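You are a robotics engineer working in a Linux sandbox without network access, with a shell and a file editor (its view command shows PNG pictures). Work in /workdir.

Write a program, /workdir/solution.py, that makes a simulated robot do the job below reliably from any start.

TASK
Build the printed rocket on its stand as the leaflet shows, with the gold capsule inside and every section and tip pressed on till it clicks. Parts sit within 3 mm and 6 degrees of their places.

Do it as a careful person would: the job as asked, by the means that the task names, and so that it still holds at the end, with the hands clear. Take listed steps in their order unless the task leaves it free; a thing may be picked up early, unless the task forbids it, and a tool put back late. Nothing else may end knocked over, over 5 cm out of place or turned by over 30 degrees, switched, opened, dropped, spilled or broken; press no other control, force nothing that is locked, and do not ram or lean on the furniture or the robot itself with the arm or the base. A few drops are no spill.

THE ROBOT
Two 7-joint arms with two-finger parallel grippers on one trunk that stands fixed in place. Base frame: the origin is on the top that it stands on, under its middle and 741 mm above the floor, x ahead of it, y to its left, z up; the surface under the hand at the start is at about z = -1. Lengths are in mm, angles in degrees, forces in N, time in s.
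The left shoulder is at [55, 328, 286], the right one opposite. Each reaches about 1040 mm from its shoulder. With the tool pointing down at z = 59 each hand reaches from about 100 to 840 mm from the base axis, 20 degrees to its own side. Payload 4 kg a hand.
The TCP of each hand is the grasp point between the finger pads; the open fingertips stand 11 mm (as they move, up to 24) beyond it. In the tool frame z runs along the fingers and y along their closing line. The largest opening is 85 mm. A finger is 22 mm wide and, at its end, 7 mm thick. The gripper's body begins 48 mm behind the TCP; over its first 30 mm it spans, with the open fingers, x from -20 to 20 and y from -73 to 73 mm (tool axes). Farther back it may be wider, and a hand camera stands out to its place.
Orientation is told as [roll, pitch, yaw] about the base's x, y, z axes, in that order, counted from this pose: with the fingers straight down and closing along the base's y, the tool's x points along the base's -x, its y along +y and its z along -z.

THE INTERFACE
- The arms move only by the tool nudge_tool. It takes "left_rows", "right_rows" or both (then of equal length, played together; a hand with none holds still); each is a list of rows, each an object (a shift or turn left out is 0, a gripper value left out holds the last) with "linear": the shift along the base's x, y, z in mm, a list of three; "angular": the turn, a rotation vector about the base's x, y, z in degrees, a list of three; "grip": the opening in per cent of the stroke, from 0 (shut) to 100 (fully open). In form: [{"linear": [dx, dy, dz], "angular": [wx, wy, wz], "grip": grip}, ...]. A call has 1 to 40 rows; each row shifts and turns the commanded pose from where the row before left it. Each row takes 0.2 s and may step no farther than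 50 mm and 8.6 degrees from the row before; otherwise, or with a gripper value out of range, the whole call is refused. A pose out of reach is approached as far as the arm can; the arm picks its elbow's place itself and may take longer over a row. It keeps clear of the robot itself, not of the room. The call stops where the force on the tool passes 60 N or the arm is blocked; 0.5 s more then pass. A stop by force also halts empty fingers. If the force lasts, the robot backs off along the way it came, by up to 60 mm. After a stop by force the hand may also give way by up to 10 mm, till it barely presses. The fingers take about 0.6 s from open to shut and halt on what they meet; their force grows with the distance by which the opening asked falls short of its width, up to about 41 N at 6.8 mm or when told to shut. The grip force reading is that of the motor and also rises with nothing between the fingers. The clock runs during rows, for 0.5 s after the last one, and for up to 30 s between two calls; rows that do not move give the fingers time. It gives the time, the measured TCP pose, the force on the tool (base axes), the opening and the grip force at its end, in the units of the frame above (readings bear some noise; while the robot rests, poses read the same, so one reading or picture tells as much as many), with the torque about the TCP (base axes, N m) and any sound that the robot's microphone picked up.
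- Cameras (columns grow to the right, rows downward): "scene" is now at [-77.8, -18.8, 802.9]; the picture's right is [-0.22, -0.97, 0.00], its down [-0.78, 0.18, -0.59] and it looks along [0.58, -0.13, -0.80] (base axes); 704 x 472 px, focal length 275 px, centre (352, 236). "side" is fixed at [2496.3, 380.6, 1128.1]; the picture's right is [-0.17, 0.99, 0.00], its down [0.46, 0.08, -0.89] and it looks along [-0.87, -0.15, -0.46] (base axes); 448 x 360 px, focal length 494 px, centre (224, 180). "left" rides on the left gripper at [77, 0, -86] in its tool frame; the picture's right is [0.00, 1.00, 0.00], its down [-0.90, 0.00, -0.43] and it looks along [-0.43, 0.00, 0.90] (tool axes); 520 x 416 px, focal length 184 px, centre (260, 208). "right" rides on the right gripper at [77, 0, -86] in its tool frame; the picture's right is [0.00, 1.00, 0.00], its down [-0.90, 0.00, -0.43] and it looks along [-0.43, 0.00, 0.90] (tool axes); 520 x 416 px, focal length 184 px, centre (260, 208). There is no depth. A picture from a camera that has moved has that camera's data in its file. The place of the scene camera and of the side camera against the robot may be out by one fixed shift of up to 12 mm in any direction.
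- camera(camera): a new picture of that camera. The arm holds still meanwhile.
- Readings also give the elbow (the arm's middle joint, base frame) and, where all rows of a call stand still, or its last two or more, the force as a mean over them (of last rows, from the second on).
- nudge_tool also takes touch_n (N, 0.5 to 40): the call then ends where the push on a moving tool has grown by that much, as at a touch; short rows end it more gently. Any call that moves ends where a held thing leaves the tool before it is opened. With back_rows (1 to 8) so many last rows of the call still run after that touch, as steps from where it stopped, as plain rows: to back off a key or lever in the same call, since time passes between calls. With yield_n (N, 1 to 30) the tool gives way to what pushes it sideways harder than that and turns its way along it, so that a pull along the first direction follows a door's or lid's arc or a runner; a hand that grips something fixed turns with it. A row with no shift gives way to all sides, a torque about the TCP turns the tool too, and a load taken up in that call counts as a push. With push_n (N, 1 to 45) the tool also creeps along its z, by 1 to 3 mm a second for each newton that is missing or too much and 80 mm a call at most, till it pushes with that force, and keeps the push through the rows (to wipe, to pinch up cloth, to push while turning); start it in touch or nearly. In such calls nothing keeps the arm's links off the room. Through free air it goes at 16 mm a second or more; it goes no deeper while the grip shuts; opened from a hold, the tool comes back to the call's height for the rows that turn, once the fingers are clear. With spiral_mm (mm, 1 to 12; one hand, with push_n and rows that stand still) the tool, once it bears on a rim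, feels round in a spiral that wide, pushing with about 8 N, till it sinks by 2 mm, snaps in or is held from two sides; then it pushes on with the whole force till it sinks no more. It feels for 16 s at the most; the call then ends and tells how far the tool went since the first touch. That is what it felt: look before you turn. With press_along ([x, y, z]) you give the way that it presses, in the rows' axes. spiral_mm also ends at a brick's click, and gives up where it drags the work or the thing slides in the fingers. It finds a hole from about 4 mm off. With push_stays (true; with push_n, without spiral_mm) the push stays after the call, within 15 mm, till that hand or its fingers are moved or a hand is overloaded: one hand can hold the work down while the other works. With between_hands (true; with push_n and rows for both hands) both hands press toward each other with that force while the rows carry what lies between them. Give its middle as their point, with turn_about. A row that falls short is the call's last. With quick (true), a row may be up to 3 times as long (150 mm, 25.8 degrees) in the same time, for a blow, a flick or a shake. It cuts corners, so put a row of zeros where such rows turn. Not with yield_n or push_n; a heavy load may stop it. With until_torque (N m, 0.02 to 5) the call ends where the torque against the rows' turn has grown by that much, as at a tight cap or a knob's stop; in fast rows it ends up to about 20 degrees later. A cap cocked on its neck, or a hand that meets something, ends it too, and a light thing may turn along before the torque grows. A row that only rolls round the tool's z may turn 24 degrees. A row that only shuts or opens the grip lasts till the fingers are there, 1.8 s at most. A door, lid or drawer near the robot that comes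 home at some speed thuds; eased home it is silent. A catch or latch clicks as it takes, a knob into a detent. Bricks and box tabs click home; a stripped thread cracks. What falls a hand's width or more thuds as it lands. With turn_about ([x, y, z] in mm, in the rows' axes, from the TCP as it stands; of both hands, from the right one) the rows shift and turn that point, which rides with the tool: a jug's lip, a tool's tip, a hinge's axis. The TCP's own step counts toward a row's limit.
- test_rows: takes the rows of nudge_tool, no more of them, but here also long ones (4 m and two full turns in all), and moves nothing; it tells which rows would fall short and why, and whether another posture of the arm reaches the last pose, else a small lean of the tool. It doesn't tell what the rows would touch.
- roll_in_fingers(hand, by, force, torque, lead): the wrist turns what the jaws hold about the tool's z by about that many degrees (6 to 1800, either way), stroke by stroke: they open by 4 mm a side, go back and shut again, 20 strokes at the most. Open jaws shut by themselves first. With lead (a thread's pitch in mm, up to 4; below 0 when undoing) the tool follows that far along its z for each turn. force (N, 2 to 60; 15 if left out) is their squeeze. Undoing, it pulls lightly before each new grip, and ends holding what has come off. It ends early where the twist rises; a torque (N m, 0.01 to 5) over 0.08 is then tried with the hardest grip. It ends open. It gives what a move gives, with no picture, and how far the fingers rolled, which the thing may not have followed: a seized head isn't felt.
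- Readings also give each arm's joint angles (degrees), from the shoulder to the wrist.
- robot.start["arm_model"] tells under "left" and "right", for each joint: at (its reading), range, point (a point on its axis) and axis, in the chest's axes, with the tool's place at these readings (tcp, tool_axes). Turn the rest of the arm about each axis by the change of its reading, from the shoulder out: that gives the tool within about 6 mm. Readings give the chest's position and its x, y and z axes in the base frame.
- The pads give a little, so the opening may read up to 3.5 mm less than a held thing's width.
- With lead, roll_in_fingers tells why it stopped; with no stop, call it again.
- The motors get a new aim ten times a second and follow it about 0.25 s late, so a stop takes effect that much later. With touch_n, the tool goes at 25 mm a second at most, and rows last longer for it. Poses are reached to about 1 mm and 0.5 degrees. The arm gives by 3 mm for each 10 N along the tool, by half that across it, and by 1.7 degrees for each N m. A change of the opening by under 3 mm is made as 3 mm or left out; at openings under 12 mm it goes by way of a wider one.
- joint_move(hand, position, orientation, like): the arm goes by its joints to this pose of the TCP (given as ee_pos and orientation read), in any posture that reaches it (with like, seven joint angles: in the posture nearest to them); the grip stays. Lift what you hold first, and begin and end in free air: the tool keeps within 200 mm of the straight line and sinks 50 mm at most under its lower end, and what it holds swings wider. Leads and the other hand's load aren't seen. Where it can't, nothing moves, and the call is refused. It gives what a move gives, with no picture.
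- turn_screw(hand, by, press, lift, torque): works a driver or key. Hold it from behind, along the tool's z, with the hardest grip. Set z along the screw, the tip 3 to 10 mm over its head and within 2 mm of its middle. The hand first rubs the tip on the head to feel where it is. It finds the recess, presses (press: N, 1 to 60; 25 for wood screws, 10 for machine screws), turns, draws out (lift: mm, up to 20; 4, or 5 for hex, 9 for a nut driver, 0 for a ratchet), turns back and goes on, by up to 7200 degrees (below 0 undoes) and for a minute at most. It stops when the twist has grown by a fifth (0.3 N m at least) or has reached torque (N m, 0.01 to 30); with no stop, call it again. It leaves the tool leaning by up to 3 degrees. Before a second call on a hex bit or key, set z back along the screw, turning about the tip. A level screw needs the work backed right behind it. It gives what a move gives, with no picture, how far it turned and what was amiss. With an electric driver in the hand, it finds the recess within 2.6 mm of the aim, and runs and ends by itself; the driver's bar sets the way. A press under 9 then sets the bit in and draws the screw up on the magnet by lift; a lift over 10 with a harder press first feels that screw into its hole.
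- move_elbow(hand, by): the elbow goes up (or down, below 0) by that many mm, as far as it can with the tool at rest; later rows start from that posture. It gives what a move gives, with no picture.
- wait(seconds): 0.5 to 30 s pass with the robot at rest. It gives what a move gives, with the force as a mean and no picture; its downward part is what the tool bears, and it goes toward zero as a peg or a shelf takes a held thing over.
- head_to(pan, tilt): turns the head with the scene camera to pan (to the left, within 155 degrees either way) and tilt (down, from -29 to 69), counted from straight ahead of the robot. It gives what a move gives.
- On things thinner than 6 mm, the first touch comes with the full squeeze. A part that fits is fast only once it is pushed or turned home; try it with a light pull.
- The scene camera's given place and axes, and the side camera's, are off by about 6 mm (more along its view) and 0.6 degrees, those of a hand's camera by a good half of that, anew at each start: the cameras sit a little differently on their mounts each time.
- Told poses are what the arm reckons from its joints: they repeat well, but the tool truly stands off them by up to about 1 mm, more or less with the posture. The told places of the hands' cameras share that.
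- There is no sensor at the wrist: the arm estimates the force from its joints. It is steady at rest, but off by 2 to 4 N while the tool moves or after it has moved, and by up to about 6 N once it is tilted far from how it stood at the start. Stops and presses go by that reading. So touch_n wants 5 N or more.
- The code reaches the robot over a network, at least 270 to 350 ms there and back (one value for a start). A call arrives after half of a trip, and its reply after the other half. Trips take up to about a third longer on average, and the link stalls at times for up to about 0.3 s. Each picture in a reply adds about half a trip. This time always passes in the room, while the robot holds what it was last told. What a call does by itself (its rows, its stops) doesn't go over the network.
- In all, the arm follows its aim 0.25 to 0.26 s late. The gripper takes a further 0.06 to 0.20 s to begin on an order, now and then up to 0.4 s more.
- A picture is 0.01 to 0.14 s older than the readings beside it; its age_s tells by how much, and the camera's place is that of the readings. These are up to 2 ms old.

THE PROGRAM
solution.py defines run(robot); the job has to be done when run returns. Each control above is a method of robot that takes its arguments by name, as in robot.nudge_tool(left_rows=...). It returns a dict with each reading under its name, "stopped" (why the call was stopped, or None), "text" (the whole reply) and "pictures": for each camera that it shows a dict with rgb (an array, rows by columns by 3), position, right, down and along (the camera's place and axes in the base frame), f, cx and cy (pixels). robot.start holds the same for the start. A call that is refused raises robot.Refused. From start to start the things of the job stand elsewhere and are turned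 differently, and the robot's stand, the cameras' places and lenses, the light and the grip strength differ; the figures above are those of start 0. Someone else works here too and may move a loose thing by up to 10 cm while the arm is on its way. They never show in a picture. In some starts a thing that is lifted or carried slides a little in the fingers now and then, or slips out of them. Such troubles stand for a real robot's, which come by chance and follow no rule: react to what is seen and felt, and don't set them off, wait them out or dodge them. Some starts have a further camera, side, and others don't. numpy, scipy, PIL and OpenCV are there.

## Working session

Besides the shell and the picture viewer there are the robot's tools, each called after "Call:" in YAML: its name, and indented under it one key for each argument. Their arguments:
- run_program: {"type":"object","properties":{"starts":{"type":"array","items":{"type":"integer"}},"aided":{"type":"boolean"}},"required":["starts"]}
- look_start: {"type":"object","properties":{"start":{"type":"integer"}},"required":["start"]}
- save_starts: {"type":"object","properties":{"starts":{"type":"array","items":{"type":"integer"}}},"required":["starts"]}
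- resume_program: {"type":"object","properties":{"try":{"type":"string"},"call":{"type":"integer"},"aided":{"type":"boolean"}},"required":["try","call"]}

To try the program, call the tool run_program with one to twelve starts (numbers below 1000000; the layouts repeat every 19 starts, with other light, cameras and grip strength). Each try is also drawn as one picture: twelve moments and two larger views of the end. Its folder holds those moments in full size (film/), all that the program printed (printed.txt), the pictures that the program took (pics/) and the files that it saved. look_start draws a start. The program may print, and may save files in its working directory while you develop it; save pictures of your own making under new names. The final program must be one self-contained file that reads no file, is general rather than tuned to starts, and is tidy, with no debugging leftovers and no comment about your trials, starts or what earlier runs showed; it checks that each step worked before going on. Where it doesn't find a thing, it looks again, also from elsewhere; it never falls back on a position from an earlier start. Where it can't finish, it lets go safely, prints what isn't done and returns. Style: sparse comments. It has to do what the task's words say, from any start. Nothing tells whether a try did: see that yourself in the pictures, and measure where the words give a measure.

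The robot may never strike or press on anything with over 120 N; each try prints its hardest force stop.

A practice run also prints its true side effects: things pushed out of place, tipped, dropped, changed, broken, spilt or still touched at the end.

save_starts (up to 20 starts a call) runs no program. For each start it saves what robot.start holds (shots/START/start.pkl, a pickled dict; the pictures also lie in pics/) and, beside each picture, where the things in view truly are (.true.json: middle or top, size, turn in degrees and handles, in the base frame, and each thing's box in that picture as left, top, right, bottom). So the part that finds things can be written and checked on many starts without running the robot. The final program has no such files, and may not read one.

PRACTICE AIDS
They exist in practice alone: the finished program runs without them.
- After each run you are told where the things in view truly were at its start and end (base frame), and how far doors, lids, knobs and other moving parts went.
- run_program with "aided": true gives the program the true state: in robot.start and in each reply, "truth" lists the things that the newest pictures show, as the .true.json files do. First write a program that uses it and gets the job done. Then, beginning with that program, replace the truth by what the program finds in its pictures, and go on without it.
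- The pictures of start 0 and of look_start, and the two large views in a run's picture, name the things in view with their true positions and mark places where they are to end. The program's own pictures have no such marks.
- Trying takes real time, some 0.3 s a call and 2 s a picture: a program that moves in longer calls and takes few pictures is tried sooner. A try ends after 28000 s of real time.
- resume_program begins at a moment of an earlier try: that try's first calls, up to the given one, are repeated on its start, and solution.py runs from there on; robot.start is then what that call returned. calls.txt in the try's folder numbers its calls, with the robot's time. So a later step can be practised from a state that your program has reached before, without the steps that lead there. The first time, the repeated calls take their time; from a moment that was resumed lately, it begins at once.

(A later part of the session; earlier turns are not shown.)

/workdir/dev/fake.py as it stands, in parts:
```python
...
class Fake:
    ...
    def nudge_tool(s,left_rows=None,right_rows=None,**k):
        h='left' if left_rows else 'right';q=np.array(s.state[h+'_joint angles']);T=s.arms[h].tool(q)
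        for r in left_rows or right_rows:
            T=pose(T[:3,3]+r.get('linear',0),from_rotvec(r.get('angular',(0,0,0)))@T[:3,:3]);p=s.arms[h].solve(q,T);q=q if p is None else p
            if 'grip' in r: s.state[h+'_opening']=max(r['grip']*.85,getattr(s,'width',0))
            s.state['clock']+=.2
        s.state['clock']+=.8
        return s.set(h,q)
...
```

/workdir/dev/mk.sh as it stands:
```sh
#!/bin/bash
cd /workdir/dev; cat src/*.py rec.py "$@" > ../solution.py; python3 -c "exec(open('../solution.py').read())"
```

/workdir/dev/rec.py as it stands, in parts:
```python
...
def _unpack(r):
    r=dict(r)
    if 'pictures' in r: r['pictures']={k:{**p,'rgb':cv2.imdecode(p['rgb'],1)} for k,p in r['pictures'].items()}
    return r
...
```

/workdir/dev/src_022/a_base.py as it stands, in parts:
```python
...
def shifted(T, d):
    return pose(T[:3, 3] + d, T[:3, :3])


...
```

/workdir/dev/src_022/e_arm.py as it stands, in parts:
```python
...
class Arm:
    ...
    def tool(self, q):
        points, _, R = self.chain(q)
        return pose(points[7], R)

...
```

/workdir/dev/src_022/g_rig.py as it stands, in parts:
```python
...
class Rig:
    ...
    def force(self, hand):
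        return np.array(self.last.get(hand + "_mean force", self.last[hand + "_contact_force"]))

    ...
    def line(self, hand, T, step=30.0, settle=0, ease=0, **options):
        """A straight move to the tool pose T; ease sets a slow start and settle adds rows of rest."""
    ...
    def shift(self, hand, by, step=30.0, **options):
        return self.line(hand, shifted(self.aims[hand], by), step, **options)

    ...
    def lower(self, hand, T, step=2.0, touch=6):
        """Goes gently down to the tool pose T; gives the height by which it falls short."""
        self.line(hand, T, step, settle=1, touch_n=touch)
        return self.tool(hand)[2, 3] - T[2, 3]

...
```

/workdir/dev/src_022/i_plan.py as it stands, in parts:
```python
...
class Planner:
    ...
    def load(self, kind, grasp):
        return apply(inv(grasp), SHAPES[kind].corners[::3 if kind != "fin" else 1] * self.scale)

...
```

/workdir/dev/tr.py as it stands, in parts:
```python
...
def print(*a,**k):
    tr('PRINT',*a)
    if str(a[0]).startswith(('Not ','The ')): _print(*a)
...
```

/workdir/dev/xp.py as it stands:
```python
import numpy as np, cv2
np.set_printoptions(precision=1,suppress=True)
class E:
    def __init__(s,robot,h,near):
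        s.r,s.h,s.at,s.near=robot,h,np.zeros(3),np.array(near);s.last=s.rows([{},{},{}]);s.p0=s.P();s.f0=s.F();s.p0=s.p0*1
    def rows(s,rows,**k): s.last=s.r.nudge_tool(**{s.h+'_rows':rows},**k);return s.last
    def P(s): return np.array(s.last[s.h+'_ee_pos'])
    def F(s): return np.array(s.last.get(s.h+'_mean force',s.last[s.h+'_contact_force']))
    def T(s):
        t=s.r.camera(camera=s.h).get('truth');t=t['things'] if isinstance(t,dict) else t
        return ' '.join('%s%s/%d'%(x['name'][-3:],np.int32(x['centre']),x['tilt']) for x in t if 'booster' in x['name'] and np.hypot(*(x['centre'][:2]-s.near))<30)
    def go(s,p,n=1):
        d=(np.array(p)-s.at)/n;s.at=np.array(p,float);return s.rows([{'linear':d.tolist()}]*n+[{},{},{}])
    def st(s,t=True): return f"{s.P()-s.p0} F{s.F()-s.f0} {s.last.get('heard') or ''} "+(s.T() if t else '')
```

Call:
resume_program:
  try: "022_start0"
  call: 361
  aided: true

```text
start 0: the program ran to its end; ended at 842 s after 68 calls; force stops 0; side effects: rk tip0 is still touched; picture: runs/025_start0/film.png
truly, at the start (base frame, mm): rocket stand middle [695.0, 85.0, 19.0], turned 10.0 degrees; tail section middle [522.0, -209.0, 30.0], turned -65.0 degrees; fin middle [230.0, -78.0, 27.0], turned -16.0 degrees; fin middle [240.0, -41.0, 27.0], turned -16.0 degrees; fin middle [251.0, -4.0, 27.0], turned -16.0 degrees; fin middle [261.0, 34.0, 27.0], turned -16.0 degrees; capsule middle [674.0, -162.0, 12.0], turned 90.0 degrees; booster middle [626.0, -226.0, 36.0], turned 107.0 degrees; booster middle [781.0, -78.0, 36.0], turned 169.0 degrees; collar middle [351.0, 100.0, 10.0], turned -167.0 degrees; tank section middle [599.0, -101.0, 23.0], turned 53.0 degrees; band middle [849.0, 145.0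, 10.0], turned 7.0 degrees; cabin section middle [947.0, 133.0, 17.0], turned -56.0 degrees; nose cone middle [530.0, 30.0, 21.0], turned 5.0 degrees; booster tip middle [477.0, -127.0, 9.0], turned 41.0 degrees; booster tip middle [379.0, -140.0, 9.0], turned -89.0 degrees
truly, at the end (base frame, mm): rocket stand middle [695.0, 85.0, 19.0], turned 10.0 degrees; tail section middle [695.0, 85.0, 54.0], turned -170.0 degrees; fin middle [656.0, 78.0, 52.0], turned -170.0 degrees; fin middle [702.0, 46.0, 52.0], turned -80.0 degrees; fin middle [689.0, 124.0, 52.0], turned 100.0 degrees; capsule middle [674.0, -162.0, 12.0], turned 90.0 degrees; booster middle [671.0, 51.0, 60.0], turned -77.0 degrees; booster middle [719.0, 119.0, 60.0], turned -157.0 degrees; collar middle [695.0, 85.0, 88.0], turned 173.0 degrees; tank section middle [599.0, -101.0, 23.0], turned 53.0 degrees; band middle [849.0, 145.0, 10.0], turned 7.0 degrees; cabin section middle [947.0, 133.0, 17.0], turned -56.0 degrees; nose cone middle [530.0, 30.0, 21.0], turned 5.0 degrees; booster tip middle [719.0, 118.0, 114.0], turned -151.0 degrees; booster tip middle [671.0, 51.0, 104.0], turned -151.0 degrees; leaflet middle [473.0, 279.0, 135.0], turned 3.0 degrees
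[0. 0. 0.] F[0. 0. 0.]  ter[719 118  60]/0 tip[718 119 118]/1
3 0 [ 4.   0.4 -6.8] F[-1.3 -0.2  2.4]  ter[719 119  60]/0 tip[722 119 111]/1
4.5 0 [ 5.3  0.4 -6.6] F[-0.2 -0.9  3.2]  ter[719 119  60]/0 tip[723 119 112]/1
3 2.5 [ 4.4  3.  -6.5] F[ 0.1 -0.9  4.1]  ter[719 119  60]/0 tip[722 121 112]/1
0 3 [ 1.6  3.1 -6.7] F[-0.5 -1.5  3.6]  ter[719 119  60]/0 tip[720 122 112]/1
-3 2 [-1.3  2.3 -6.4] F[-1.1 -2.2  4.8]  ter[719 119  60]/1 tip[717 121 112]/1
-3 -2 [-1.9 -1.7 -6.4] F[-0.3  0.4  5.4]  ter[719 119  60]/0 tip[716 117 112]/1
0 -3 [ 1.1 -2.8 -6.7] F[-1.8 -0.7  3.8]  ter[719 119  60]/0 tip[719 116 112]/1
3 -2.5 [ 3.9 -2.4 -6.7] F[-1.3 -1.1  3.4]  ter[719 119  60]/0 tip[722 116 112]/1
turn 1 [ 3.8 -1.4 -6.8] F[-0.1 -0.9  2.9]  
turn 1 [ 5.4 -2.5 -7.2] F[-2.1 -2.1  3. ]  
turn 1 [ 7.6 -3.8 -7.4] F[-0.2 -1.3  2.8]  
turn -1 [ 5.7 -2.9 -7.4] F[-0.3 -0.9  3.6]  
turn -1 [ 3.2 -1.6 -7.6] F[ 0.2 -0.   4.3]  
turn -1 [ 1.4  0.5 -7.3] F[ 0.8 -0.7  2.9]  
turn -1 [ 0.4  1.5 -7.1] F[ 0.7 -0.2  2.6]  
turn -1 [-1.1  4.7 -7.3] F[-0.3 -0.   3.7]  
turn -1 [-2.5  6.4 -7.3] F[-1.1 -0.7  3.7]  
turn 1 [-1.1  4.  -7.5] F[-1.3  1.2  3.6]  
turn 1 [ 0.5  2.2 -7.5] F[-1.9  0.1  4. ]  
turn 1 [ 1.2  0.  -7.4] F[0.6 1.7 2.7]  
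-12 [ 1.9  0.2 -7.6] F[-0.9  0.8  6.3]  ter[719 119  60]/0 tip[720 119 111]/1
   up [ 1.4 -0.2 -3.3] F[-0.3 -0.3 -0.3]  ter[719 119  60]/0 tip[719 118 115]/1
-14 [ 2.5  0.4 -7.5] F[-1.2 -0.4  8.2]  ter[720 119  60]/1 tip[721 119 111]/1
   up [ 1.1 -0.2 -3.9] F[ 0.3  0.3 -0.4]  ter[719 119  60]/0 tip[719 118 114]/1
-16 [ 3.3  1.  -7.8] F[-2.3 -1.2  9.5]  ter[720 119  60]/2 tip[721 120 110]/1
   up [ 1.2 -0.3 -3.3] F[-0.3  0.2 -1.8]  ter[719 119  60]/0 tip[719 118 115]/1
-18 [ 3.5  1.7 -7.9] F[-2.1 -0.6 11.3]  ter[720 120  60]/3 tip[722 121 110]/1
   up [ 2.1 -0.3 -3.5] F[-1.5  0.9  0.3]  ter[719 118  60]/0 tip[720 118 115]/1
-20 [ 3.8  1.9 -8. ] F[-3.3 -1.6 11.1]  ter[720 120  60]/3 tip[722 121 110]/1
   up [ 1.5  0.1 -3.7] F[-0.1 -0.3 -1.3]  ter[719 119  60]/0 tip[719 118 114]/2
```

```bash
cd /workdir/dev && cat xp.py - > /workdir/solution.py <<'EOF'
def run(robot):
    e=E(robot,'right',(671,51));print(e.st())
    for z in (-8,-10,-12,-14,-16,-18,-6,-18,-20,-22,-6,-22,-24,-26,-28,-30,-6):
        e.go((0,0,z),int(abs(z-e.at[2])/2)+1);print(z,e.st(),e.last['right_opening'])
EOF
```

```text
(no output)
```

Call:
resume_program:
  try: "022_start0"
  call: 301
  aided: true

```text
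start 0: the program ran to its end; ended at 643 s after 36 calls; force stops 0; side effects: none; picture: runs/026_start0/film.png
truly, at the start (base frame, mm): rocket stand middle [695.0, 85.0, 19.0], turned 10.0 degrees; tail section middle [522.0, -209.0, 30.0], turned -65.0 degrees; fin middle [230.0, -78.0, 27.0], turned -16.0 degrees; fin middle [240.0, -41.0, 27.0], turned -16.0 degrees; fin middle [251.0, -4.0, 27.0], turned -16.0 degrees; fin middle [261.0, 34.0, 27.0], turned -16.0 degrees; capsule middle [674.0, -162.0, 12.0], turned 90.0 degrees; booster middle [626.0, -226.0, 36.0], turned 107.0 degrees; booster middle [781.0, -78.0, 36.0], turned 169.0 degrees; collar middle [351.0, 100.0, 10.0], turned -167.0 degrees; tank section middle [599.0, -101.0, 23.0], turned 53.0 degrees; band middle [849.0, 145.0, 10.0], turned 7.0 degrees; cabin section middle [947.0, 133.0, 17.0], turned -56.0 degrees; nose cone middle [530.0, 30.0, 21.0], turned 5.0 degrees; booster tip middle [477.0, -127.0, 9.0], turned 41.0 degrees; booster tip middle [379.0, -140.0, 9.0], turned -89.0 degrees
truly, at the end (base frame, mm): rocket stand middle [695.0, 85.0, 19.0], turned 10.0 degrees; tail section middle [695.0, 85.0, 54.0], turned -170.0 degrees; fin middle [656.0, 78.0, 52.0], turned -170.0 degrees; fin middle [702.0, 46.0, 52.0], turned -80.0 degrees; fin middle [689.0, 124.0, 52.0], turned 100.0 degrees; fin middle [734.0, 92.0, 52.0], turned 10.0 degrees; capsule middle [674.0, -162.0, 12.0], turned 90.0 degrees; booster middle [671.0, 51.0, 60.0], turned -76.0 degrees; booster middle [719.0, 118.0, 60.0], turned -155.0 degrees; collar middle [695.0, 85.0, 88.0], turned 173.0 degrees; tank section middle [599.0, -101.0, 23.0], turned 53.0 degrees; band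 middle [849.0, 145.0, 10.0], turned 7.0 degrees; cabin section middle [947.0, 133.0, 17.0], turned -56.0 degrees; nose cone middle [530.0, 30.0, 21.0], turned 5.0 degrees; booster tip middle [477.0, -127.0, 9.0], turned 41.0 degrees; booster tip middle [675.0, 53.0, 108.0], turned -151.0 degrees
[0. 0. 0.] F[0. 0. 0.]  ter[671  51  60]/0 tip[671  51 110]/0
-8 [ 0.9  0.  -7.9] F[0.5 1.1 0.8]  ter[671  51  60]/0 tip[671  51 110]/0 8.4
-10 [  0.9   0.  -10.2] F[1.1 1.6 0.7]  ter[671  51  60]/0 tip[671  51 110]/0 8.4
-12 [  1.    0.2 -11.2] F[0.9 2.3 2.1]  ter[671  51  60]/0 tip[671  50 110]/0 8.4
-14 [  1.2   0.4 -11.3] F[0.5 2.1 4.1]  ter[671  51  60]/0 tip[671  51 110]/0 8.8
-16 [  1.    0.7 -11.5] F[0.2 1.6 6. ]  ter[671  51  60]/0 tip[671  51 110]/0 8.8
-18 [  1.2   0.6 -11.7] F[0.5 2.  7.6]  ter[671  51  60]/0 tip[672  51 110]/0 9.2
-6 [ 0.5 -0.3 -6.4] F[2.2 0.8 0.1]  ter[671  51  60]/0 tip[672  51 110]/0 8.4
-18 [  1.5   0.7 -11.7] F[0.2 0.5 8.4]  ter[671  51  60]/0 tip[672  51 110]/2 8.8
-20 [  1.9   0.9 -11.8] F[ 0.1  0.3 10.3]  ter[672  51  60]/0 tip[672  51 110]/3 9.2
-22 [  2.6   1.3 -12.3] F[-0.6  0.2 12. ]  ter[672  51  60]/0 tip[673  52 110]/5 9.2
-6 [ 0.9  0.3 -5.9] F[-0.1  0.5 -0.5]  ter[671  51  60]/0 tip[673  51 110]/5 8.0
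-22 [  2.4   1.3 -12.5] F[-0.5  0.8  9.5]  ter[671  51  60]/0 tip[673  52 110]/9 8.8
-24 [  3.2   1.5 -13. ] F[1.5 2.1 9.7]  ter[671  51  60]/0 tip[674  52 109]/11 9.2
-26 [  3.4   1.7 -13.4] F[ 2.3  2.6 11.8]  ter[671  51  60]/0 tip[674  52 109]/13 9.2
-28 [  3.9   2.5 -13.8] F[ 2.3  2.3 13.7]  ter[671  51  60]/0 tip[674  53 108]/16 9.2
-30 [  4.3   2.7 -14.1] F[ 1.9  1.8 15.8]  ter[671  51  60]/0 tip[675  53 108]/17 9.2
-6 [ 0.3  0.  -6.7] F[ 0.5  1.2 -1.4]  ter[671  51  60]/0 tip[675  53 108]/17 8.0
```

```bash
cd /workdir/dev && cat >> xp.py <<'EOF'
    def push(s,f,xy=None):
        xy=s.P()[:2] if xy is None else s.p0[:2]+xy
        for _ in range(5):
            df=f-(s.F()-s.f0)[2];d=np.array([*(0.8*(xy-s.P()[:2])-0.12*df*np.array([.8,.5])),-0.7*df]);s.go(s.at+d,int(abs(d[2])/2)+1)
    def twist(s,a,n=1):
        for k in (1,-1,-1,1)*n:
            s.rows([{'angular':[0,0,k*a/3]}]*3+[{},{}],turn_about=(np.array([*s.near,100])-s.P()).tolist())
EOF
cat xp.py - > /workdir/solution.py <<'EOF'
def run(robot):
    e=E(robot,'right',(671,51));print(e.st())
    for f in (2,4,6,9,12):
        e.go((0,0,-6),3);e.push(f,(0,0));print(f,e.st());e.go((0,0,0),8);print('   up',e.st())
EOF
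```

```text
(no output)
```

Call:
resume_program:
  try: "022_start0"
  call: 286
  aided: true

```text
start 0: the program ran to its end; ended at 641 s after 47 calls; force stops 0; side effects: rk tip1 is still touched; picture: runs/027_start0/film.png
truly, at the start (base frame, mm): rocket stand middle [695.0, 85.0, 19.0], turned 10.0 degrees; tail section middle [522.0, -209.0, 30.0], turned -65.0 degrees; fin middle [230.0, -78.0, 27.0], turned -16.0 degrees; fin middle [240.0, -41.0, 27.0], turned -16.0 degrees; fin middle [251.0, -4.0, 27.0], turned -16.0 degrees; fin middle [261.0, 34.0, 27.0], turned -16.0 degrees; capsule middle [674.0, -162.0, 12.0], turned 90.0 degrees; booster middle [626.0, -226.0, 36.0], turned 107.0 degrees; booster middle [781.0, -78.0, 36.0], turned 169.0 degrees; collar middle [351.0, 100.0, 10.0], turned -167.0 degrees; tank section middle [599.0, -101.0, 23.0], turned 53.0 degrees; band middle [849.0, 145.0, 10.0], turned 7.0 degrees; cabin section middle [947.0, 133.0, 17.0], turned -56.0 degrees; nose cone middle [530.0, 30.0, 21.0], turned 5.0 degrees; booster tip middle [477.0, -127.0, 9.0], turned 41.0 degrees; booster tip middle [379.0, -140.0, 9.0], turned -89.0 degrees
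truly, at the end (base frame, mm): rocket stand middle [695.0, 85.0, 19.0], turned 10.0 degrees; tail section middle [695.0, 85.0, 54.0], turned -170.0 degrees; fin middle [656.0, 78.0, 52.0], turned -170.0 degrees; fin middle [702.0, 46.0, 52.0], turned -80.0 degrees; fin middle [689.0, 124.0, 52.0], turned 100.0 degrees; fin middle [734.0, 92.0, 52.0], turned 10.0 degrees; capsule middle [674.0, -162.0, 12.0], turned 90.0 degrees; booster middle [671.0, 51.0, 65.0], turned -76.0 degrees; booster middle [719.0, 118.0, 60.0], turned -155.0 degrees; collar middle [695.0, 85.0, 88.0], turned 173.0 degrees; tank section middle [599.0, -101.0, 23.0], turned 53.0 degrees; band middle [849.0, 145.0, 10.0], turned 7.0 degrees; cabin section middle [947.0, 133.0, 17.0], turned -56.0 degrees; nose cone middle [530.0, 30.0, 21.0], turned 5.0 degrees; booster tip middle [477.0, -127.0, 9.0], turned 41.0 degrees; booster tip middle [671.0, 51.0, 115.0], turned -150.0 degrees
[0. 0. 0.] F[0. 0. 0.]  ter[671  51  60]/0 tip[672  51 116]/0
2 [ 0.4  0.1 -4.2] F[-1.  -0.5  1.7]  ter[672  51  60]/0 tip[672  51 112]/0
   up [-0.4 -0.4 -1. ] F[ 0.6 -0.7 -1.8]  ter[671  50  63]/0 tip[671  50 115]/1
4 [ 0.4  0.1 -4.9] F[-1.5  0.7  4.5]  ter[671  51  60]/1 tip[672  51 111]/0
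   up [-0.9 -0.1 -0.5] F[ 0.4  1.2 -2.6]  ter[671  51  64]/1 tip[671  50 115]/1
6 [-0.1 -0.1 -5.3] F[-0.9  1.1  5.9]  ter[671  51  60]/0 tip[672  50 111]/0
   up [-0.7 -0.1  0. ] F[-0.9 -0.5 -1.5]  ter[671  51  65]/0 tip[671  51 116]/1
9 [-0.2  0.3 -6.1] F[-0.1  0.6  8.1]  ter[671  51  60]/0 tip[671  51 110]/0
   up [-0.8 -0.6 -0.4] F[ 0.9 -0.2 -1.5]  ter[671  50  65]/1 tip[671  50 115]/0
12 [ 0.  -0.2 -6.2] F[-1.8  0.1 12.5]  ter[672  51  60]/0 tip[672  51 110]/1
   up [-0.7  0.2 -0.2] F[-1.1  0.3 -1.9]  ter[671  51  65]/1 tip[671  51 115]/1
```

```bash
cd /workdir/dev && cat xp.py - > /workdir/solution.py <<'EOF'
def run(robot):
    e=E(robot,'right',(719,119));print(e.st(), 'truth' in e.last)
    pts=sorted([(x,y) for x in np.arange(-1,2.6,.6) for y in np.arange(-2,1.6,.6)],key=lambda p:np.hypot(p[0]-.7,p[1]+.3))[:28]
    for dx,dy in pts:
        e.go((dx,dy,-3),2);e.go((dx,dy,-8.5),6);a=e.st(False);e.go((dx,dy,-2),4);t=e.T();print(a,t)
        if '  60]' not in t: break
EOF
```

```text
(no output)
```

Call:
resume_program:
  try: "022_start0"
  call: 361
  aided: true

```text
start 0: the program ran to its end; ended at 919 s after 114 calls; force stops 0; side effects: rk tip0 is still touched; picture: runs/028_start0/film.png
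truly, at the start (base frame, mm): rocket stand middle [695.0, 85.0, 19.0], turned 10.0 degrees; tail section middle [522.0, -209.0, 30.0], turned -65.0 degrees; fin middle [230.0, -78.0, 27.0], turned -16.0 degrees; fin middle [240.0, -41.0, 27.0], turned -16.0 degrees; fin middle [251.0, -4.0, 27.0], turned -16.0 degrees; fin middle [261.0, 34.0, 27.0], turned -16.0 degrees; capsule middle [674.0, -162.0, 12.0], turned 90.0 degrees; booster middle [626.0, -226.0, 36.0], turned 107.0 degrees; booster middle [781.0, -78.0, 36.0], turned 169.0 degrees; collar middle [351.0, 100.0, 10.0], turned -167.0 degrees; tank section middle [599.0, -101.0, 23.0], turned 53.0 degrees; band middle [849.0, 145.0, 10.0], turned 7.0 degrees; cabin section middle [947.0, 133.0, 17.0], turned -56.0 degrees; nose cone middle [530.0, 30.0, 21.0], turned 5.0 degrees; booster tip middle [477.0, -127.0, 9.0], turned 41.0 degrees; booster tip middle [379.0, -140.0, 9.0], turned -89.0 degrees
truly, at the end (base frame, mm): rocket stand middle [695.0, 85.0, 19.0], turned 10.0 degrees; tail section middle [695.0, 85.0, 54.0], turned -170.0 degrees; fin middle [656.0, 78.0, 52.0], turned -170.0 degrees; fin middle [702.0, 46.0, 52.0], turned -80.0 degrees; fin middle [689.0, 124.0, 52.0], turned 100.0 degrees; capsule middle [674.0, -162.0, 12.0], turned 90.0 degrees; booster middle [671.0, 51.0, 60.0], turned -77.0 degrees; booster middle [719.0, 119.0, 60.0], turned -156.0 degrees; collar middle [695.0, 85.0, 88.0], turned 173.0 degrees; tank section middle [599.0, -101.0, 23.0], turned 53.0 degrees; band middle [849.0, 145.0, 10.0], turned 7.0 degrees; cabin section middle [947.0, 133.0, 17.0], turned -56.0 degrees; nose cone middle [530.0, 30.0, 21.0], turned 5.0 degrees; booster tip middle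 [719.0, 117.0, 116.0], turned -152.0 degrees; booster tip middle [671.0, 51.0, 104.0], turned -151.0 degrees; leaflet middle [473.0, 279.0, 135.0], turned 3.0 degrees
[0. 0. 0.] F[0. 0. 0.]  ter[719 118  60]/0 tip[718 119 118]/1 True
[ 1.5  0.4 -6.4] F[-0.8 -0.6  2.9]   ter[719 119  60]/0 tip[719 119 116]/1
[ 1.4  0.  -6.3] F[-0.2  0.7  2.2]   ter[719 118  60]/0 tip[719 118 116]/1
[ 1.3  0.4 -6.4] F[-0.7  0.   3. ]   ter[719 119  60]/0 tip[719 119 116]/1
[ 1.1 -0.2 -6.3] F[-0.4 -0.9  3.5]   ter[719 119  60]/0 tip[718 118 116]/1
[ 2.4  0.5 -6.4] F[-1.  -0.8  2.8]   ter[719 119  60]/0 tip[720 119 116]/1
[ 1.8  1.  -6.4] F[0.1 0.5 3.1]   ter[719 119  60]/0 tip[719 119 116]/1
[ 2.  -0.3 -6.3] F[-1.5  0.9  3.3]   ter[719 119  60]/0 tip[720 118 116]/1
[ 1.2  0.9 -6.2] F[ 0.3 -0.8  3.7]   ter[719 119  60]/0 tip[719 119 116]/1
[ 2.4  0.7 -6. ] F[ 0.6 -1.   3.5]   ter[719 119  60]/0 tip[720 119 116]/2
[ 1.7 -0.5 -6.3] F[0.8 0.7 2.4]   ter[719 119  60]/0 tip[719 118 116]/2
[ 0.5  0.5 -6.2] F[ 0.5 -0.5  3.1]   ter[719 119  60]/0 tip[718 119 116]/2
[ 1.3 -0.6 -6.3] F[-1.5  0.2  2.6]   ter[719 119  60]/0 tip[719 118 116]/1
[ 0.7 -0.3 -6.5] F[ 0.3 -0.2  3. ]   ter[719 119  60]/0 tip[718 118 116]/1
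[ 2.3 -0.8 -6.3] F[-1.3  1.7  3.2]   ter[719 119  60]/0 tip[720 118 116]/1
[ 2.2  0.1 -6.9] F[0.9 1.6 2.8]   ter[719 119  60]/0 tip[721 118 116]/2
[ 0.4  0.5 -6.1] F[1.6 1.7 3.1]   ter[719 119  60]/0 tip[718 119 116]/2
[ 1.7  1.  -6. ] F[-0.7  0.3  4.1]   ter[719 119  60]/0 tip[719 119 116]/2
[ 3.   0.  -6.4] F[-1.6  0.9  4.5]   ter[719 119  60]/0 tip[720 118 116]/2
[ 0.7  1.3 -6.3] F[-0.  -0.2  3.1]   ter[719 119  60]/0 tip[719 120 116]/2
[ 3.   1.  -6.4] F[-1.4 -0.1  3.8]   ter[719 119  60]/0 tip[721 119 116]/3
[ 2.1  1.3 -6.3] F[-1.6  0.4  3.9]   ter[719 119  60]/0 tip[720 119 116]/3
[ 0.8 -0.3 -6.7] F[0.2 0.1 4.8]   ter[719 119  60]/0 tip[718 117 116]/3
[ 0.1  0.1 -6.4] F[-0.3  1.   2. ]   ter[719 119  60]/0 tip[718 118 116]/2
[ 1.9 -0.9 -6.5] F[-1.1  0.8  3.5]   ter[719 119  60]/0 tip[720 117 116]/2
[ 3.4 -0.8 -6.7] F[-0.9  0.5  4. ]   ter[719 119  60]/0 tip[721 118 116]/3
[ 0.7  2.1 -6.3] F[0.7 0.3 4.2]   ter[719 119  60]/0 tip[718 120 116]/3
[ 0.2 -0.3 -6.6] F[1.3 1.1 4.2]   ter[719 118  60]/0 tip[718 118 116]/2
[ 1.2 -1.5 -6.8] F[0.1 1.  2.8]   ter[719 119  60]/0 tip[719 117 116]/2
```

```bash
cd /workdir/dev && cat > tips2.py <<'EOF'
import sys,glob,pickle,re,numpy as np
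for run in sys.argv[1:]:
    d='/workdir/runs/'+run;last=-99
    with open(d+'/log.pkl','rb') as f:
        while True:
            try: e=pickle.load(f)
            except EOFError: break
            if isinstance(e[2],str) or 'truth' not in e[2]: continue
            t=e[2]['truth'];t=t['things'] if isinstance(t,dict) else t
            bo=[x for x in t if x['name']=='booster'];ti=[x for x in t if x['name']=='booster tip']
            if e[3]==0 and run==sys.argv[1]: print(ti[0])
            for i,x in enumerate(ti):
                for j,y in enumerate(bo):
                    z=x['foot_top_z'][0]-y['foot_top_z'][1]
                    if np.hypot(*(np.array(x['centre'])-y['centre'])[:2])<5 and -5.5<z<1:
                        if e[3]>last+12: print(run,e[3],'tip',i,len(ti),'booster',j,len(bo),'yaws',x['yaw'],y['yaw'],'rel',(x['yaw']-y['yaw'])%360,'tilts',x['tilt'],y['tilt'],x.get('id'),y.get('id'))
                        last=e[3]
EOF
python3 tips2.py 021_start0 021_start1 021_start3 021_start5 022_start0 022_start2 022_start4 022_start6
```

```text
{'name': 'booster tip', 'centre': [477.0, -127.0, 9.0], 'size': [24.0, 24.0, 29.0], 'yaw': 41.0, 'tilt': 114, 'foot_top_z': [-10.0, 28.0]}
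021_start0 280 tip 1 2 booster 0 2 yaws -150.0 87.0 rel 123.0 tilts 2 1 None None
021_start0 337 tip 0 2 booster 1 2 yaws -152.0 -166.0 rel 14.0 tilts 0 1 None None
021_start1 228 tip 1 2 booster 0 2 yaws -98.0 -130.0 rel 32.0 tilts 0 1 None None
021_start1 266 tip 0 2 booster 1 2 yaws -174.0 72.0 rel 114.0 tilts 0 1 None None
021_start3 315 tip 0 2 booster 1 2 yaws -85.0 -62.0 rel 337.0 tilts 0 0 None None
021_start3 350 tip 1 2 booster 0 2 yaws 109.0 -110.0 rel 219.0 tilts 0 0 None None
021_start5 216 tip 0 2 booster 0 2 yaws 141.0 123.0 rel 18.0 tilts 1 0 None None
021_start5 268 tip 1 2 booster 1 2 yaws -25.0 -51.0 rel 26.0 tilts 1 0 None None
022_start0 287 tip 1 2 booster 0 2 yaws -151.0 -77.0 rel 286.0 tilts 0 1 None None
022_start0 362 tip 0 2 booster 1 2 yaws -151.0 -155.0 rel 4.0 tilts 0 1 None None
022_start2 231 tip 0 2 booster 1 2 yaws 123.0 164.0 rel 319.0 tilts 0 1 None None
022_start2 298 tip 1 2 booster 0 2 yaws -59.0 -81.0 rel 22.0 tilts 1 0 None None
022_start4 240 tip 0 2 booster 1 2 yaws -121.0 -28.0 rel 267.0 tilts 1 0 None None
022_start4 302 tip 1 2 booster 1 2 yaws 179.0 -28.0 rel 207.0 tilts 0 0 None None
022_start4 342 tip 0 2 booster 0 2 yaws -61.0 -117.0 rel 56.0 tilts 0 1 None None
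022_start4 401 tip 0 2 booster 0 2 yaws -61.0 -121.0 rel 60.0 tilts 1 1 None None
022_start4 477 tip 0 2 booster 0 2 yaws -106.0 -121.0 rel 15.0 tilts 0 1 None None
022_start4 624 tip 0 2 booster 0 2 yaws 1.0 -121.0 rel 122.0 tilts 0 1 None None
022_start6 275 tip 0 2 booster 1 2 yaws -133.0 26.0 rel 201.0 tilts 1 1 None None
022_start6 331 tip 1 2 booster 0 2 yaws 136.0 -97.0 rel 233.0 tilts 0 1 None None
```

```bash
cd /workdir/dev && cat xp.py - > /workdir/solution.py <<'EOF'
def run(robot):
    e=E(robot,'right',(719,119));print(e.st())
    for f in (2,5,8,11,14,17,20,24,28):
        e.go((.7,-.3,-8),3);e.push(f,(1.3,0));print(f,e.st(),e.last['right_wrist_torque'])
        e.go((.7,-.3,-2),12);t=e.st();print('   up',t)
        if '  60]' not in t: break
EOF
```

```text
(no output)
```

Call:
resume_program:
  try: "022_start0"
  call: 361
  aided: true

```text
start 0: the program ran to its end; ended at 815 s after 56 calls; force stops 0; side effects: rk tip0 is still touched; picture: runs/029_start0/film.png
truly, at the start (base frame, mm): rocket stand middle [695.0, 85.0, 19.0], turned 10.0 degrees; tail section middle [522.0, -209.0, 30.0], turned -65.0 degrees; fin middle [230.0, -78.0, 27.0], turned -16.0 degrees; fin middle [240.0, -41.0, 27.0], turned -16.0 degrees; fin middle [251.0, -4.0, 27.0], turned -16.0 degrees; fin middle [261.0, 34.0, 27.0], turned -16.0 degrees; capsule middle [674.0, -162.0, 12.0], turned 90.0 degrees; booster middle [626.0, -226.0, 36.0], turned 107.0 degrees; booster middle [781.0, -78.0, 36.0], turned 169.0 degrees; collar middle [351.0, 100.0, 10.0], turned -167.0 degrees; tank section middle [599.0, -101.0, 23.0], turned 53.0 degrees; band middle [849.0, 145.0, 10.0], turned 7.0 degrees; cabin section middle [947.0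, 133.0, 17.0], turned -56.0 degrees; nose cone middle [530.0, 30.0, 21.0], turned 5.0 degrees; booster tip middle [477.0, -127.0, 9.0], turned 41.0 degrees; booster tip middle [379.0, -140.0, 9.0], turned -89.0 degrees
truly, at the end (base frame, mm): rocket stand middle [695.0, 85.0, 19.0], turned 10.0 degrees; tail section middle [695.0, 85.0, 54.0], turned -170.0 degrees; fin middle [656.0, 78.0, 52.0], turned -170.0 degrees; fin middle [702.0, 46.0, 52.0], turned -80.0 degrees; fin middle [689.0, 124.0, 52.0], turned 100.0 degrees; capsule middle [674.0, -162.0, 12.0], turned 90.0 degrees; booster middle [671.0, 51.0, 60.0], turned -77.0 degrees; booster middle [719.0, 119.0, 67.0], turned -157.0 degrees; collar middle [695.0, 85.0, 88.0], turned 173.0 degrees; tank section middle [599.0, -101.0, 23.0], turned 53.0 degrees; band middle [849.0, 145.0, 10.0], turned 7.0 degrees; cabin section middle [947.0, 133.0, 17.0], turned -56.0 degrees; nose cone middle [530.0, 30.0, 21.0], turned 5.0 degrees; booster tip middle [719.0, 118.0, 116.0], turned -151.0 degrees; booster tip middle [671.0, 51.0, 104.0], turned -151.0 degrees; leaflet middle [473.0, 279.0, 135.0], turned 3.0 degrees
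[0. 0. 0.] F[0. 0. 0.]  ter[719 118  60]/0 tip[718 119 118]/1
2 [ 1.3 -0.1 -6.4] F[-0.9 -1.3  3. ]  ter[719 119  60]/0 tip[719 118 112]/1 [-0.19, 0.54, 0.36]
   up [ 1.2 -0.2 -2.4] F[-1.2 -0.6 -1. ]  ter[719 119  60]/0 tip[719 118 116]/1
5 [ 1.2 -0.2 -7.4] F[-1.7 -1.   5.2]  ter[719 119  60]/0 tip[719 118 111]/1 [-0.31, 0.33, 0.28]
   up [ 0.4 -0.7 -2.1] F[-0.9 -0.7 -1.8]  ter[719 119  60]/0 tip[718 118 116]/1
8 [ 1.2 -0.3 -7.9] F[-0.  -0.9  7.5]  ter[719 119  60]/0 tip[719 118 110]/1 [-0.08, 0.4, 0.34]
   up [ 0.8 -1.3 -1.7] F[-0.9 -0.2 -2.6]  ter[719 119  60]/0 tip[719 117 116]/1
11 [ 1.4 -0.2 -8.3] F[-0.2 -1.3 10.4]  ter[719 119  60]/0 tip[719 118 110]/1 [-0.22, 0.5, 0.3]
   up [ 1.8 -1.  -1.7] F[-0.2 -0.8 -2. ]  ter[719 119  60]/0 tip[720 117 116]/1
14 [ 1.5 -0.1 -8.6] F[-2.1 -3.  14.3]  ter[720 119  60]/0 tip[720 119 110]/1 [-0.13, 0.37, 0.31]
   up [ 0.8 -1.2 -1.6] F[-0.1 -0.9 -0.8]  ter[719 119  60]/0 tip[719 117 116]/1
17 [ 1.5  0.  -9.9] F[-1.8 -2.5 16.5]  ter[720 119  60]/0 tip[720 119 109]/2 [-0.2, 0.39, 0.22]
   up [ 1.4 -0.7 -1.5] F[-0.3 -0.1 -2.4]  ter[719 119  67]/1 tip[719 118 116]/1
```

```bash
cd /workdir/dev && cat > xr.py <<'EOF'

def mkrig(robot,run):
    with open(f'/workdir/runs/{run}/log.pkl','rb') as f: e=pickle.load(f)
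    class S: start=_unpack(e[2])
    rig=Rig(S);rig.robot=robot;rig.last=robot.nudge_tool(right_rows=[{},{},{}],left_rows=[{},{},{}]);rig.aims={h:rig.tool(h) for h in HANDS}
    return rig
def near(rig,xy,word='booster',r=30):
    t=rig.last['truth'];t=t['things'] if isinstance(t,dict) else t
    return ' '.join('%s%s/%d'%(x['name'][-3:],np.int32(x['centre']),x['tilt']) for x in t if word in x['name'] and np.hypot(*(np.array(x['centre'][:2])-xy))<r)
EOF
cat > x3.py <<'EOF'
def run(robot):
    rig=mkrig(robot,'022_start0');h='right';xy=rig.tool(h)[:2,3]+(15,10)
    T0=rig.tool(h);f0=rig.force(h);rig.lower(h,shifted(T0,-8*Z));z0=rig.tool(h)[2,3]
    for f in (8,12,16,20,24,28,32):
        s=rig.push(h,f,f0);T=rig.tool(h);a=near(rig,xy)
        rig.shift(h,5*Z,3,settle=1);b=near(rig,xy)
        rig.line(h,shifted(T,-1.5*Z),1.5,settle=3)
        print(f,'depth %.1f'%(z0-T[2,3]),'back %.1f'%(rig.tool(h)-T)[2,3],(T-T0)[:2,3],rig.force(h)-f0,rig.snapped,a,'up',b)
        if rig.snapped: break
EOF
./mk.sh xr.py x3.py
```

```text
(no output)
```

Call:
resume_program:
  try: "022_start0"
  call: 361
  aided: true

```text
start 0: the program ran to its end; ended at 819 s after 55 calls; force stops 0; side effects: rk tip0 is still touched; rk booster1 is still touched; picture: runs/030_start0/film.png
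truly, at the start (base frame, mm): rocket stand middle [695.0, 85.0, 19.0], turned 10.0 degrees; tail section middle [522.0, -209.0, 30.0], turned -65.0 degrees; fin middle [230.0, -78.0, 27.0], turned -16.0 degrees; fin middle [240.0, -41.0, 27.0], turned -16.0 degrees; fin middle [251.0, -4.0, 27.0], turned -16.0 degrees; fin middle [261.0, 34.0, 27.0], turned -16.0 degrees; capsule middle [674.0, -162.0, 12.0], turned 90.0 degrees; booster middle [626.0, -226.0, 36.0], turned 107.0 degrees; booster middle [781.0, -78.0, 36.0], turned 169.0 degrees; collar middle [351.0, 100.0, 10.0], turned -167.0 degrees; tank section middle [599.0, -101.0, 23.0], turned 53.0 degrees; band middle [849.0, 145.0, 10.0], turned 7.0 degrees; cabin section middle [947.0, 133.0, 17.0], turned -56.0 degrees; nose cone middle [530.0, 30.0, 21.0], turned 5.0 degrees; booster tip middle [477.0, -127.0, 9.0], turned 41.0 degrees; booster tip middle [379.0, -140.0, 9.0], turned -89.0 degrees
truly, at the end (base frame, mm): rocket stand middle [695.0, 85.0, 19.0], turned 10.0 degrees; tail section middle [696.0, 85.0, 54.0], turned -170.0 degrees; fin middle [656.0, 79.0, 52.0], turned -170.0 degrees; fin middle [702.0, 46.0, 52.0], turned -80.0 degrees; fin middle [689.0, 124.0, 52.0], turned 100.0 degrees; capsule middle [674.0, -162.0, 12.0], turned 90.0 degrees; booster middle [672.0, 51.0, 60.0], turned -77.0 degrees; booster middle [721.0, 121.0, 61.0], turned -157.0 degrees; collar middle [696.0, 85.0, 88.0], turned 173.0 degrees; tank section middle [599.0, -101.0, 23.0], turned 53.0 degrees; band middle [849.0, 145.0, 10.0], turned 7.0 degrees; cabin section middle [947.0, 133.0, 17.0], turned -56.0 degrees; nose cone middle [530.0, 30.0, 21.0], turned 5.0 degrees; booster tip middle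 [727.0, 126.0, 109.0], turned -153.0 degrees; booster tip middle [672.0, 51.0, 104.0], turned -151.0 degrees; leaflet middle [473.0, 279.0, 135.0], turned 3.0 degrees
8 depth 1.5 back 1.2 [1.6 0. ] [-0.4 -0.4  3.8] False ter[719 119  60]/1 tip[720 118 111]/1 up ter[719 119  60]/0 tip[720 119 115]/1
12 depth 1.4 back 1.1 [3.1 0.3] [ 0.2 -1.   3.1] False ter[720 119  60]/1 tip[721 119 110]/1 up ter[719 119  60]/0 tip[721 119 116]/1
16 depth 1.9 back 0.0 [4.9 1.7] [-0.4 -0.3  3.3] False ter[719 119  60]/0 tip[724 121 110]/9 up ter[719 119  60]/0 tip[723 121 115]/10
20 depth 4.5 back 0.4 [4.4 3.4] [-1.1 -0.7  3. ] False ter[718 119  60]/1 tip[725 124 108]/22 up ter[720 119  63]/1 tip[725 123 112]/24
24 depth 5.2 back 0.5 [5.1 4. ] [ 0.1 -2.   5.3] False ter[720 120  60]/2 tip[725 124 107]/24 up ter[720 120  64]/3 tip[726 124 111]/24
28 depth 5.3 back 0.7 [6.5 3.7] [-3.1 -2.   5.1] False ter[721 120  60]/3 tip[727 124 108]/23 up ter[721 120  63]/4 tip[727 124 111]/23
32 depth 5.5 back 1.1 [6.  5.2] [-1.9 -1.3  5. ] False ter[720 121  60]/4 tip[726 126 107]/23 up ter[720 121  63]/4 tip[726 126 110]/23
```

Call:
resume_program:
  try: "022_start0"
  call: 286
  aided: true

```text
start 0: the program ran to its end; ended at 648 s after 46 calls; force stops 0; side effects: rk tip1 is still touched; picture: runs/031_start0/film.png
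truly, at the start (base frame, mm): rocket stand middle [695.0, 85.0, 19.0], turned 10.0 degrees; tail section middle [522.0, -209.0, 30.0], turned -65.0 degrees; fin middle [230.0, -78.0, 27.0], turned -16.0 degrees; fin middle [240.0, -41.0, 27.0], turned -16.0 degrees; fin middle [251.0, -4.0, 27.0], turned -16.0 degrees; fin middle [261.0, 34.0, 27.0], turned -16.0 degrees; capsule middle [674.0, -162.0, 12.0], turned 90.0 degrees; booster middle [626.0, -226.0, 36.0], turned 107.0 degrees; booster middle [781.0, -78.0, 36.0], turned 169.0 degrees; collar middle [351.0, 100.0, 10.0], turned -167.0 degrees; tank section middle [599.0, -101.0, 23.0], turned 53.0 degrees; band middle [849.0, 145.0, 10.0], turned 7.0 degrees; cabin section middle [947.0, 133.0, 17.0], turned -56.0 degrees; nose cone middle [530.0, 30.0, 21.0], turned 5.0 degrees; booster tip middle [477.0, -127.0, 9.0], turned 41.0 degrees; booster tip middle [379.0, -140.0, 9.0], turned -89.0 degrees
truly, at the end (base frame, mm): rocket stand middle [695.0, 85.0, 19.0], turned 10.0 degrees; tail section middle [695.0, 85.0, 54.0], turned -170.0 degrees; fin middle [656.0, 78.0, 52.0], turned -170.0 degrees; fin middle [702.0, 46.0, 52.0], turned -80.0 degrees; fin middle [689.0, 124.0, 52.0], turned 100.0 degrees; booster middle [671.0, 51.0, 60.0], turned -76.0 degrees; booster middle [719.0, 118.0, 60.0], turned -155.0 degrees; collar middle [695.0, 85.0, 88.0], turned 173.0 degrees; tank section middle [599.0, -101.0, 23.0], turned 53.0 degrees; band middle [849.0, 145.0, 10.0], turned 7.0 degrees; cabin section middle [947.0, 133.0, 17.0], turned -56.0 degrees; nose cone middle [530.0, 30.0, 21.0], turned 5.0 degrees; booster tip middle [477.0, -127.0, 9.0], turned 41.0 degrees; booster tip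 middle [671.0, 51.0, 104.0], turned -151.0 degrees; leaflet middle [473.0, 279.0, 135.0], turned 3.0 degrees; fin holder middle [245.0, -22.0, 7.0], turned -16.0 degrees
8 depth 0.7 back 0.1 [ 0.7 -0.6] [0.2 0.1 2.4] False ter[672  50  60]/1 tip[672  50 111]/0 up ter[672  50  65]/1 tip[672  50 116]/0
12 depth 1.1 back 0.5 [-0.3 -0.1] [1.7 0.2 2.3] False ter[671  51  60]/0 tip[671  51 110]/0 up ter[672  51  64]/1 tip[672  51 115]/0
16 depth 2.2 back 0.2 [-0.5 -0.1] [ 0.2 -0.1  1.8] False ter[671  51  60]/0 tip[671  51 109]/0 up ter[671  51  65]/0 tip[671  51 115]/0
20 depth 2.8 back -0.1 [-1.  -0.2] [-1.   1.4  2. ] False ter[671  51  60]/1 tip[671  50 109]/1 up ter[671  51  65]/1 tip[671  50 114]/1
24 depth 4.0 back 0.4 [-0.6  0.5] [-0.7  0.   2.8] False ter[671  51  60]/0 tip[671  51 108]/1 up ter[671  51  65]/0 tip[671  51 113]/1
28 depth 7.8 back -0.2 [-1.2  0.5] [-0.3 -0.6  1.6] True ter[671  51  60]/0 tip[671  51 104]/0 up ter[671  51  65]/0 tip[671  51 110]/0
```

```bash
cd /workdir/runs && show(){ awk -v a=$2 -v b=$3 '{n=substr($1,2)+0} n>=a&&n<=b' $1/trace.txt | grep -v "sight_rocket\|confirm -> True\|refused\|check_held -> False\|pick -> True\| lower " | cut -c1-170; }; show 022_start4 486 648; echo; show 022_start0 95 129; show 022_start0 176 246; echo; show 022_start4 88 123
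```

```text
[486] add =========== tip
[486] search 
[498]  inspect -> False 
[518]  inspect -> True tip [593.6 254.9  15.2] yaw -138.3 tilt 114.0 q0.68
[518] stage 
[518] drag 
[526] add =========== tip
[536]  inspect -> True tip [597.6 259.2  -0.8] yaw -16.0 tilt 5.6 q0.59
[536] stage 
[536] pick tip [597.6 259.2  -0.8] yaw -16.0 tilt 5.6 q0.59 left cost 125 lean 4/10 w 23.1
[541]  confirm -> False tip [592.4 252.6  15.2] yaw -134.6 tilt 114.0 q0.44
[541]  pick -> False at [597.1 251.4 122.1] F [ 1.8 -1.8  2.3] op 30.8 t 1171  
[541] add =========== tip
[550]  inspect -> True tip [601.6 269.5  15.2] yaw 74.2 tilt 114.0 q0.37
[550] stage 
[550] drag 
[558] add =========== tip
[567]  inspect -> True tip [584.1 250.4   0.3] yaw -5.4 tilt 0.4 q0.77
[567] stage 
[567] pick tip [584.1 250.4   0.3] yaw -5.4 tilt 0.4 q0.77 left cost 99 lean 15/15 w 23.1
[577] set_down 
[583] add =========== tip
[583] pick tip [175.  105.   -0.9] yaw -30.0 tilt 0.0 q0.00 left cost 59 lean 20/20 w 23.1
[597]  check_held -> True [-4.3 -0.1 28.1] ax [  7.6  -0.  -56.8] score 0.56/0.45
[597] PRINT tip: the tip has turned in the fingers
[597] recover 
[598] TRUTH held err [ 0.1 -0.7 -0.8] tilt 12/0 booster tip
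[598] set_down 
[601]  check_held -> True [-7.8 -0.2 28.6] ax [ 17.8  -0.  -54.5] score 0.95/0.37
[602] TRUTH held err [-0.1 -2.  -1.2] tilt 10/12 booster tip
[604] TRUTH held err [-0.7 -1.  -1.9] tilt 0/2 booster tip
[608] add =========== tip
[608] pick tip [430.  -75.   -0.9] yaw -120.0 tilt 0.0 q0.00 left cost 32 lean 0/0 w 23.1
[628]  push -> 12 sunk 1.0 at [641.1 179.  119. ] F [-0.1 -2.7  4.2] op 22.7 t 1356  
[632]  verify -> [-0.1  0.   0. ] 0.44
[632] press 
[640] press 
[648] add =========== tank
[648] pick tank [488.2 194.4  -0.9] yaw 0.0 tilt 0.0 q0.81 left cost 25 lean 0/0 w 46.3

[95]  verify -> [-0.  -0.1  0.6] 0.77
[95] add =========== fin
[95] pick fin [227.1   3.7   3.6] yaw -16.0 tilt 0.0 q0.63 left cost 91 lean 7/7 w 4.3
[98] calibrate 
[129]  verify -> [0.2 0.1 0.9] 0.78
[129] add =========== fin
[129] pick fin [237.7  40.5   3.6] yaw -14.8 tilt 0.0 q0.59 right cost 117 lean 23/22 w 4.3
[176]  verify -> [-0.2  0.1  0.2] 0.72
[176] add =========== booster
[176] pick booster [ 626.  -225.6   -1. ] yaw -0.0 tilt 0.0 q0.85 right cost 28 lean 15/15 w 23.7
[186] HEARD thud [1.0, 0.8, 0.0]
[186] PRINT booster: it slipped out of the fingers
[186] recover 
[188] add =========== booster
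[188] search 
[196]  inspect -> True booster [781.5 -77.9  -1. ] yaw 0.0 tilt 0.0 q0.84 | booster [ 636.9 -204.7   11. ] yaw -86.1 tilt 90.0 q0.71
[196] pick booster [781.5 -77.9  -1. ] yaw 0.0 tilt 0.0 q0.84 right cost 35 lean 15/15 w 23.7
[207] HEARD thud [3.7, 1.0, 2.3]
[207] PRINT booster: it slipped out of the fingers
[207] recover 
[209] add =========== booster
[209] search 
[218]  inspect -> True booster [ 636.9 -204.7   11. ] yaw -86.1 tilt 90.0 q0.71 | booster [777.5 -73.9  -1. ] yaw 0.0 tilt 0.0 q0.72
[218] pick booster [ 636.9 -204.7   11. ] yaw -86.1 tilt 90.0 q0.71 right cost 100 lean 37/52 w 23.7
[246]  verify -> [ 0.  -0.3  0.6] 0.73
[246] add =========== booster
[246] pick booster [777.5 -73.9  -1. ] yaw 0.0 tilt 0.0 q0.72 right cost 54 lean 22/22 w 23.7

[88]  verify -> [0.  0.1 0.8] 0.74
[88] add =========== fin
[88] pick fin [263.9 -62.5   3.5] yaw 13.5 tilt 0.0 q0.75 left cost 81 lean 7/7 w 4.2
[92] calibrate 
[123]  verify -> [ 0.2 -0.1  0.3] 0.71
[123] add =========== fin
[123] pick fin [255.3 -25.3   3.5] yaw 13.1 tilt 0.0 q0.55 left cost 50 lean 7/8 w 4.2
```

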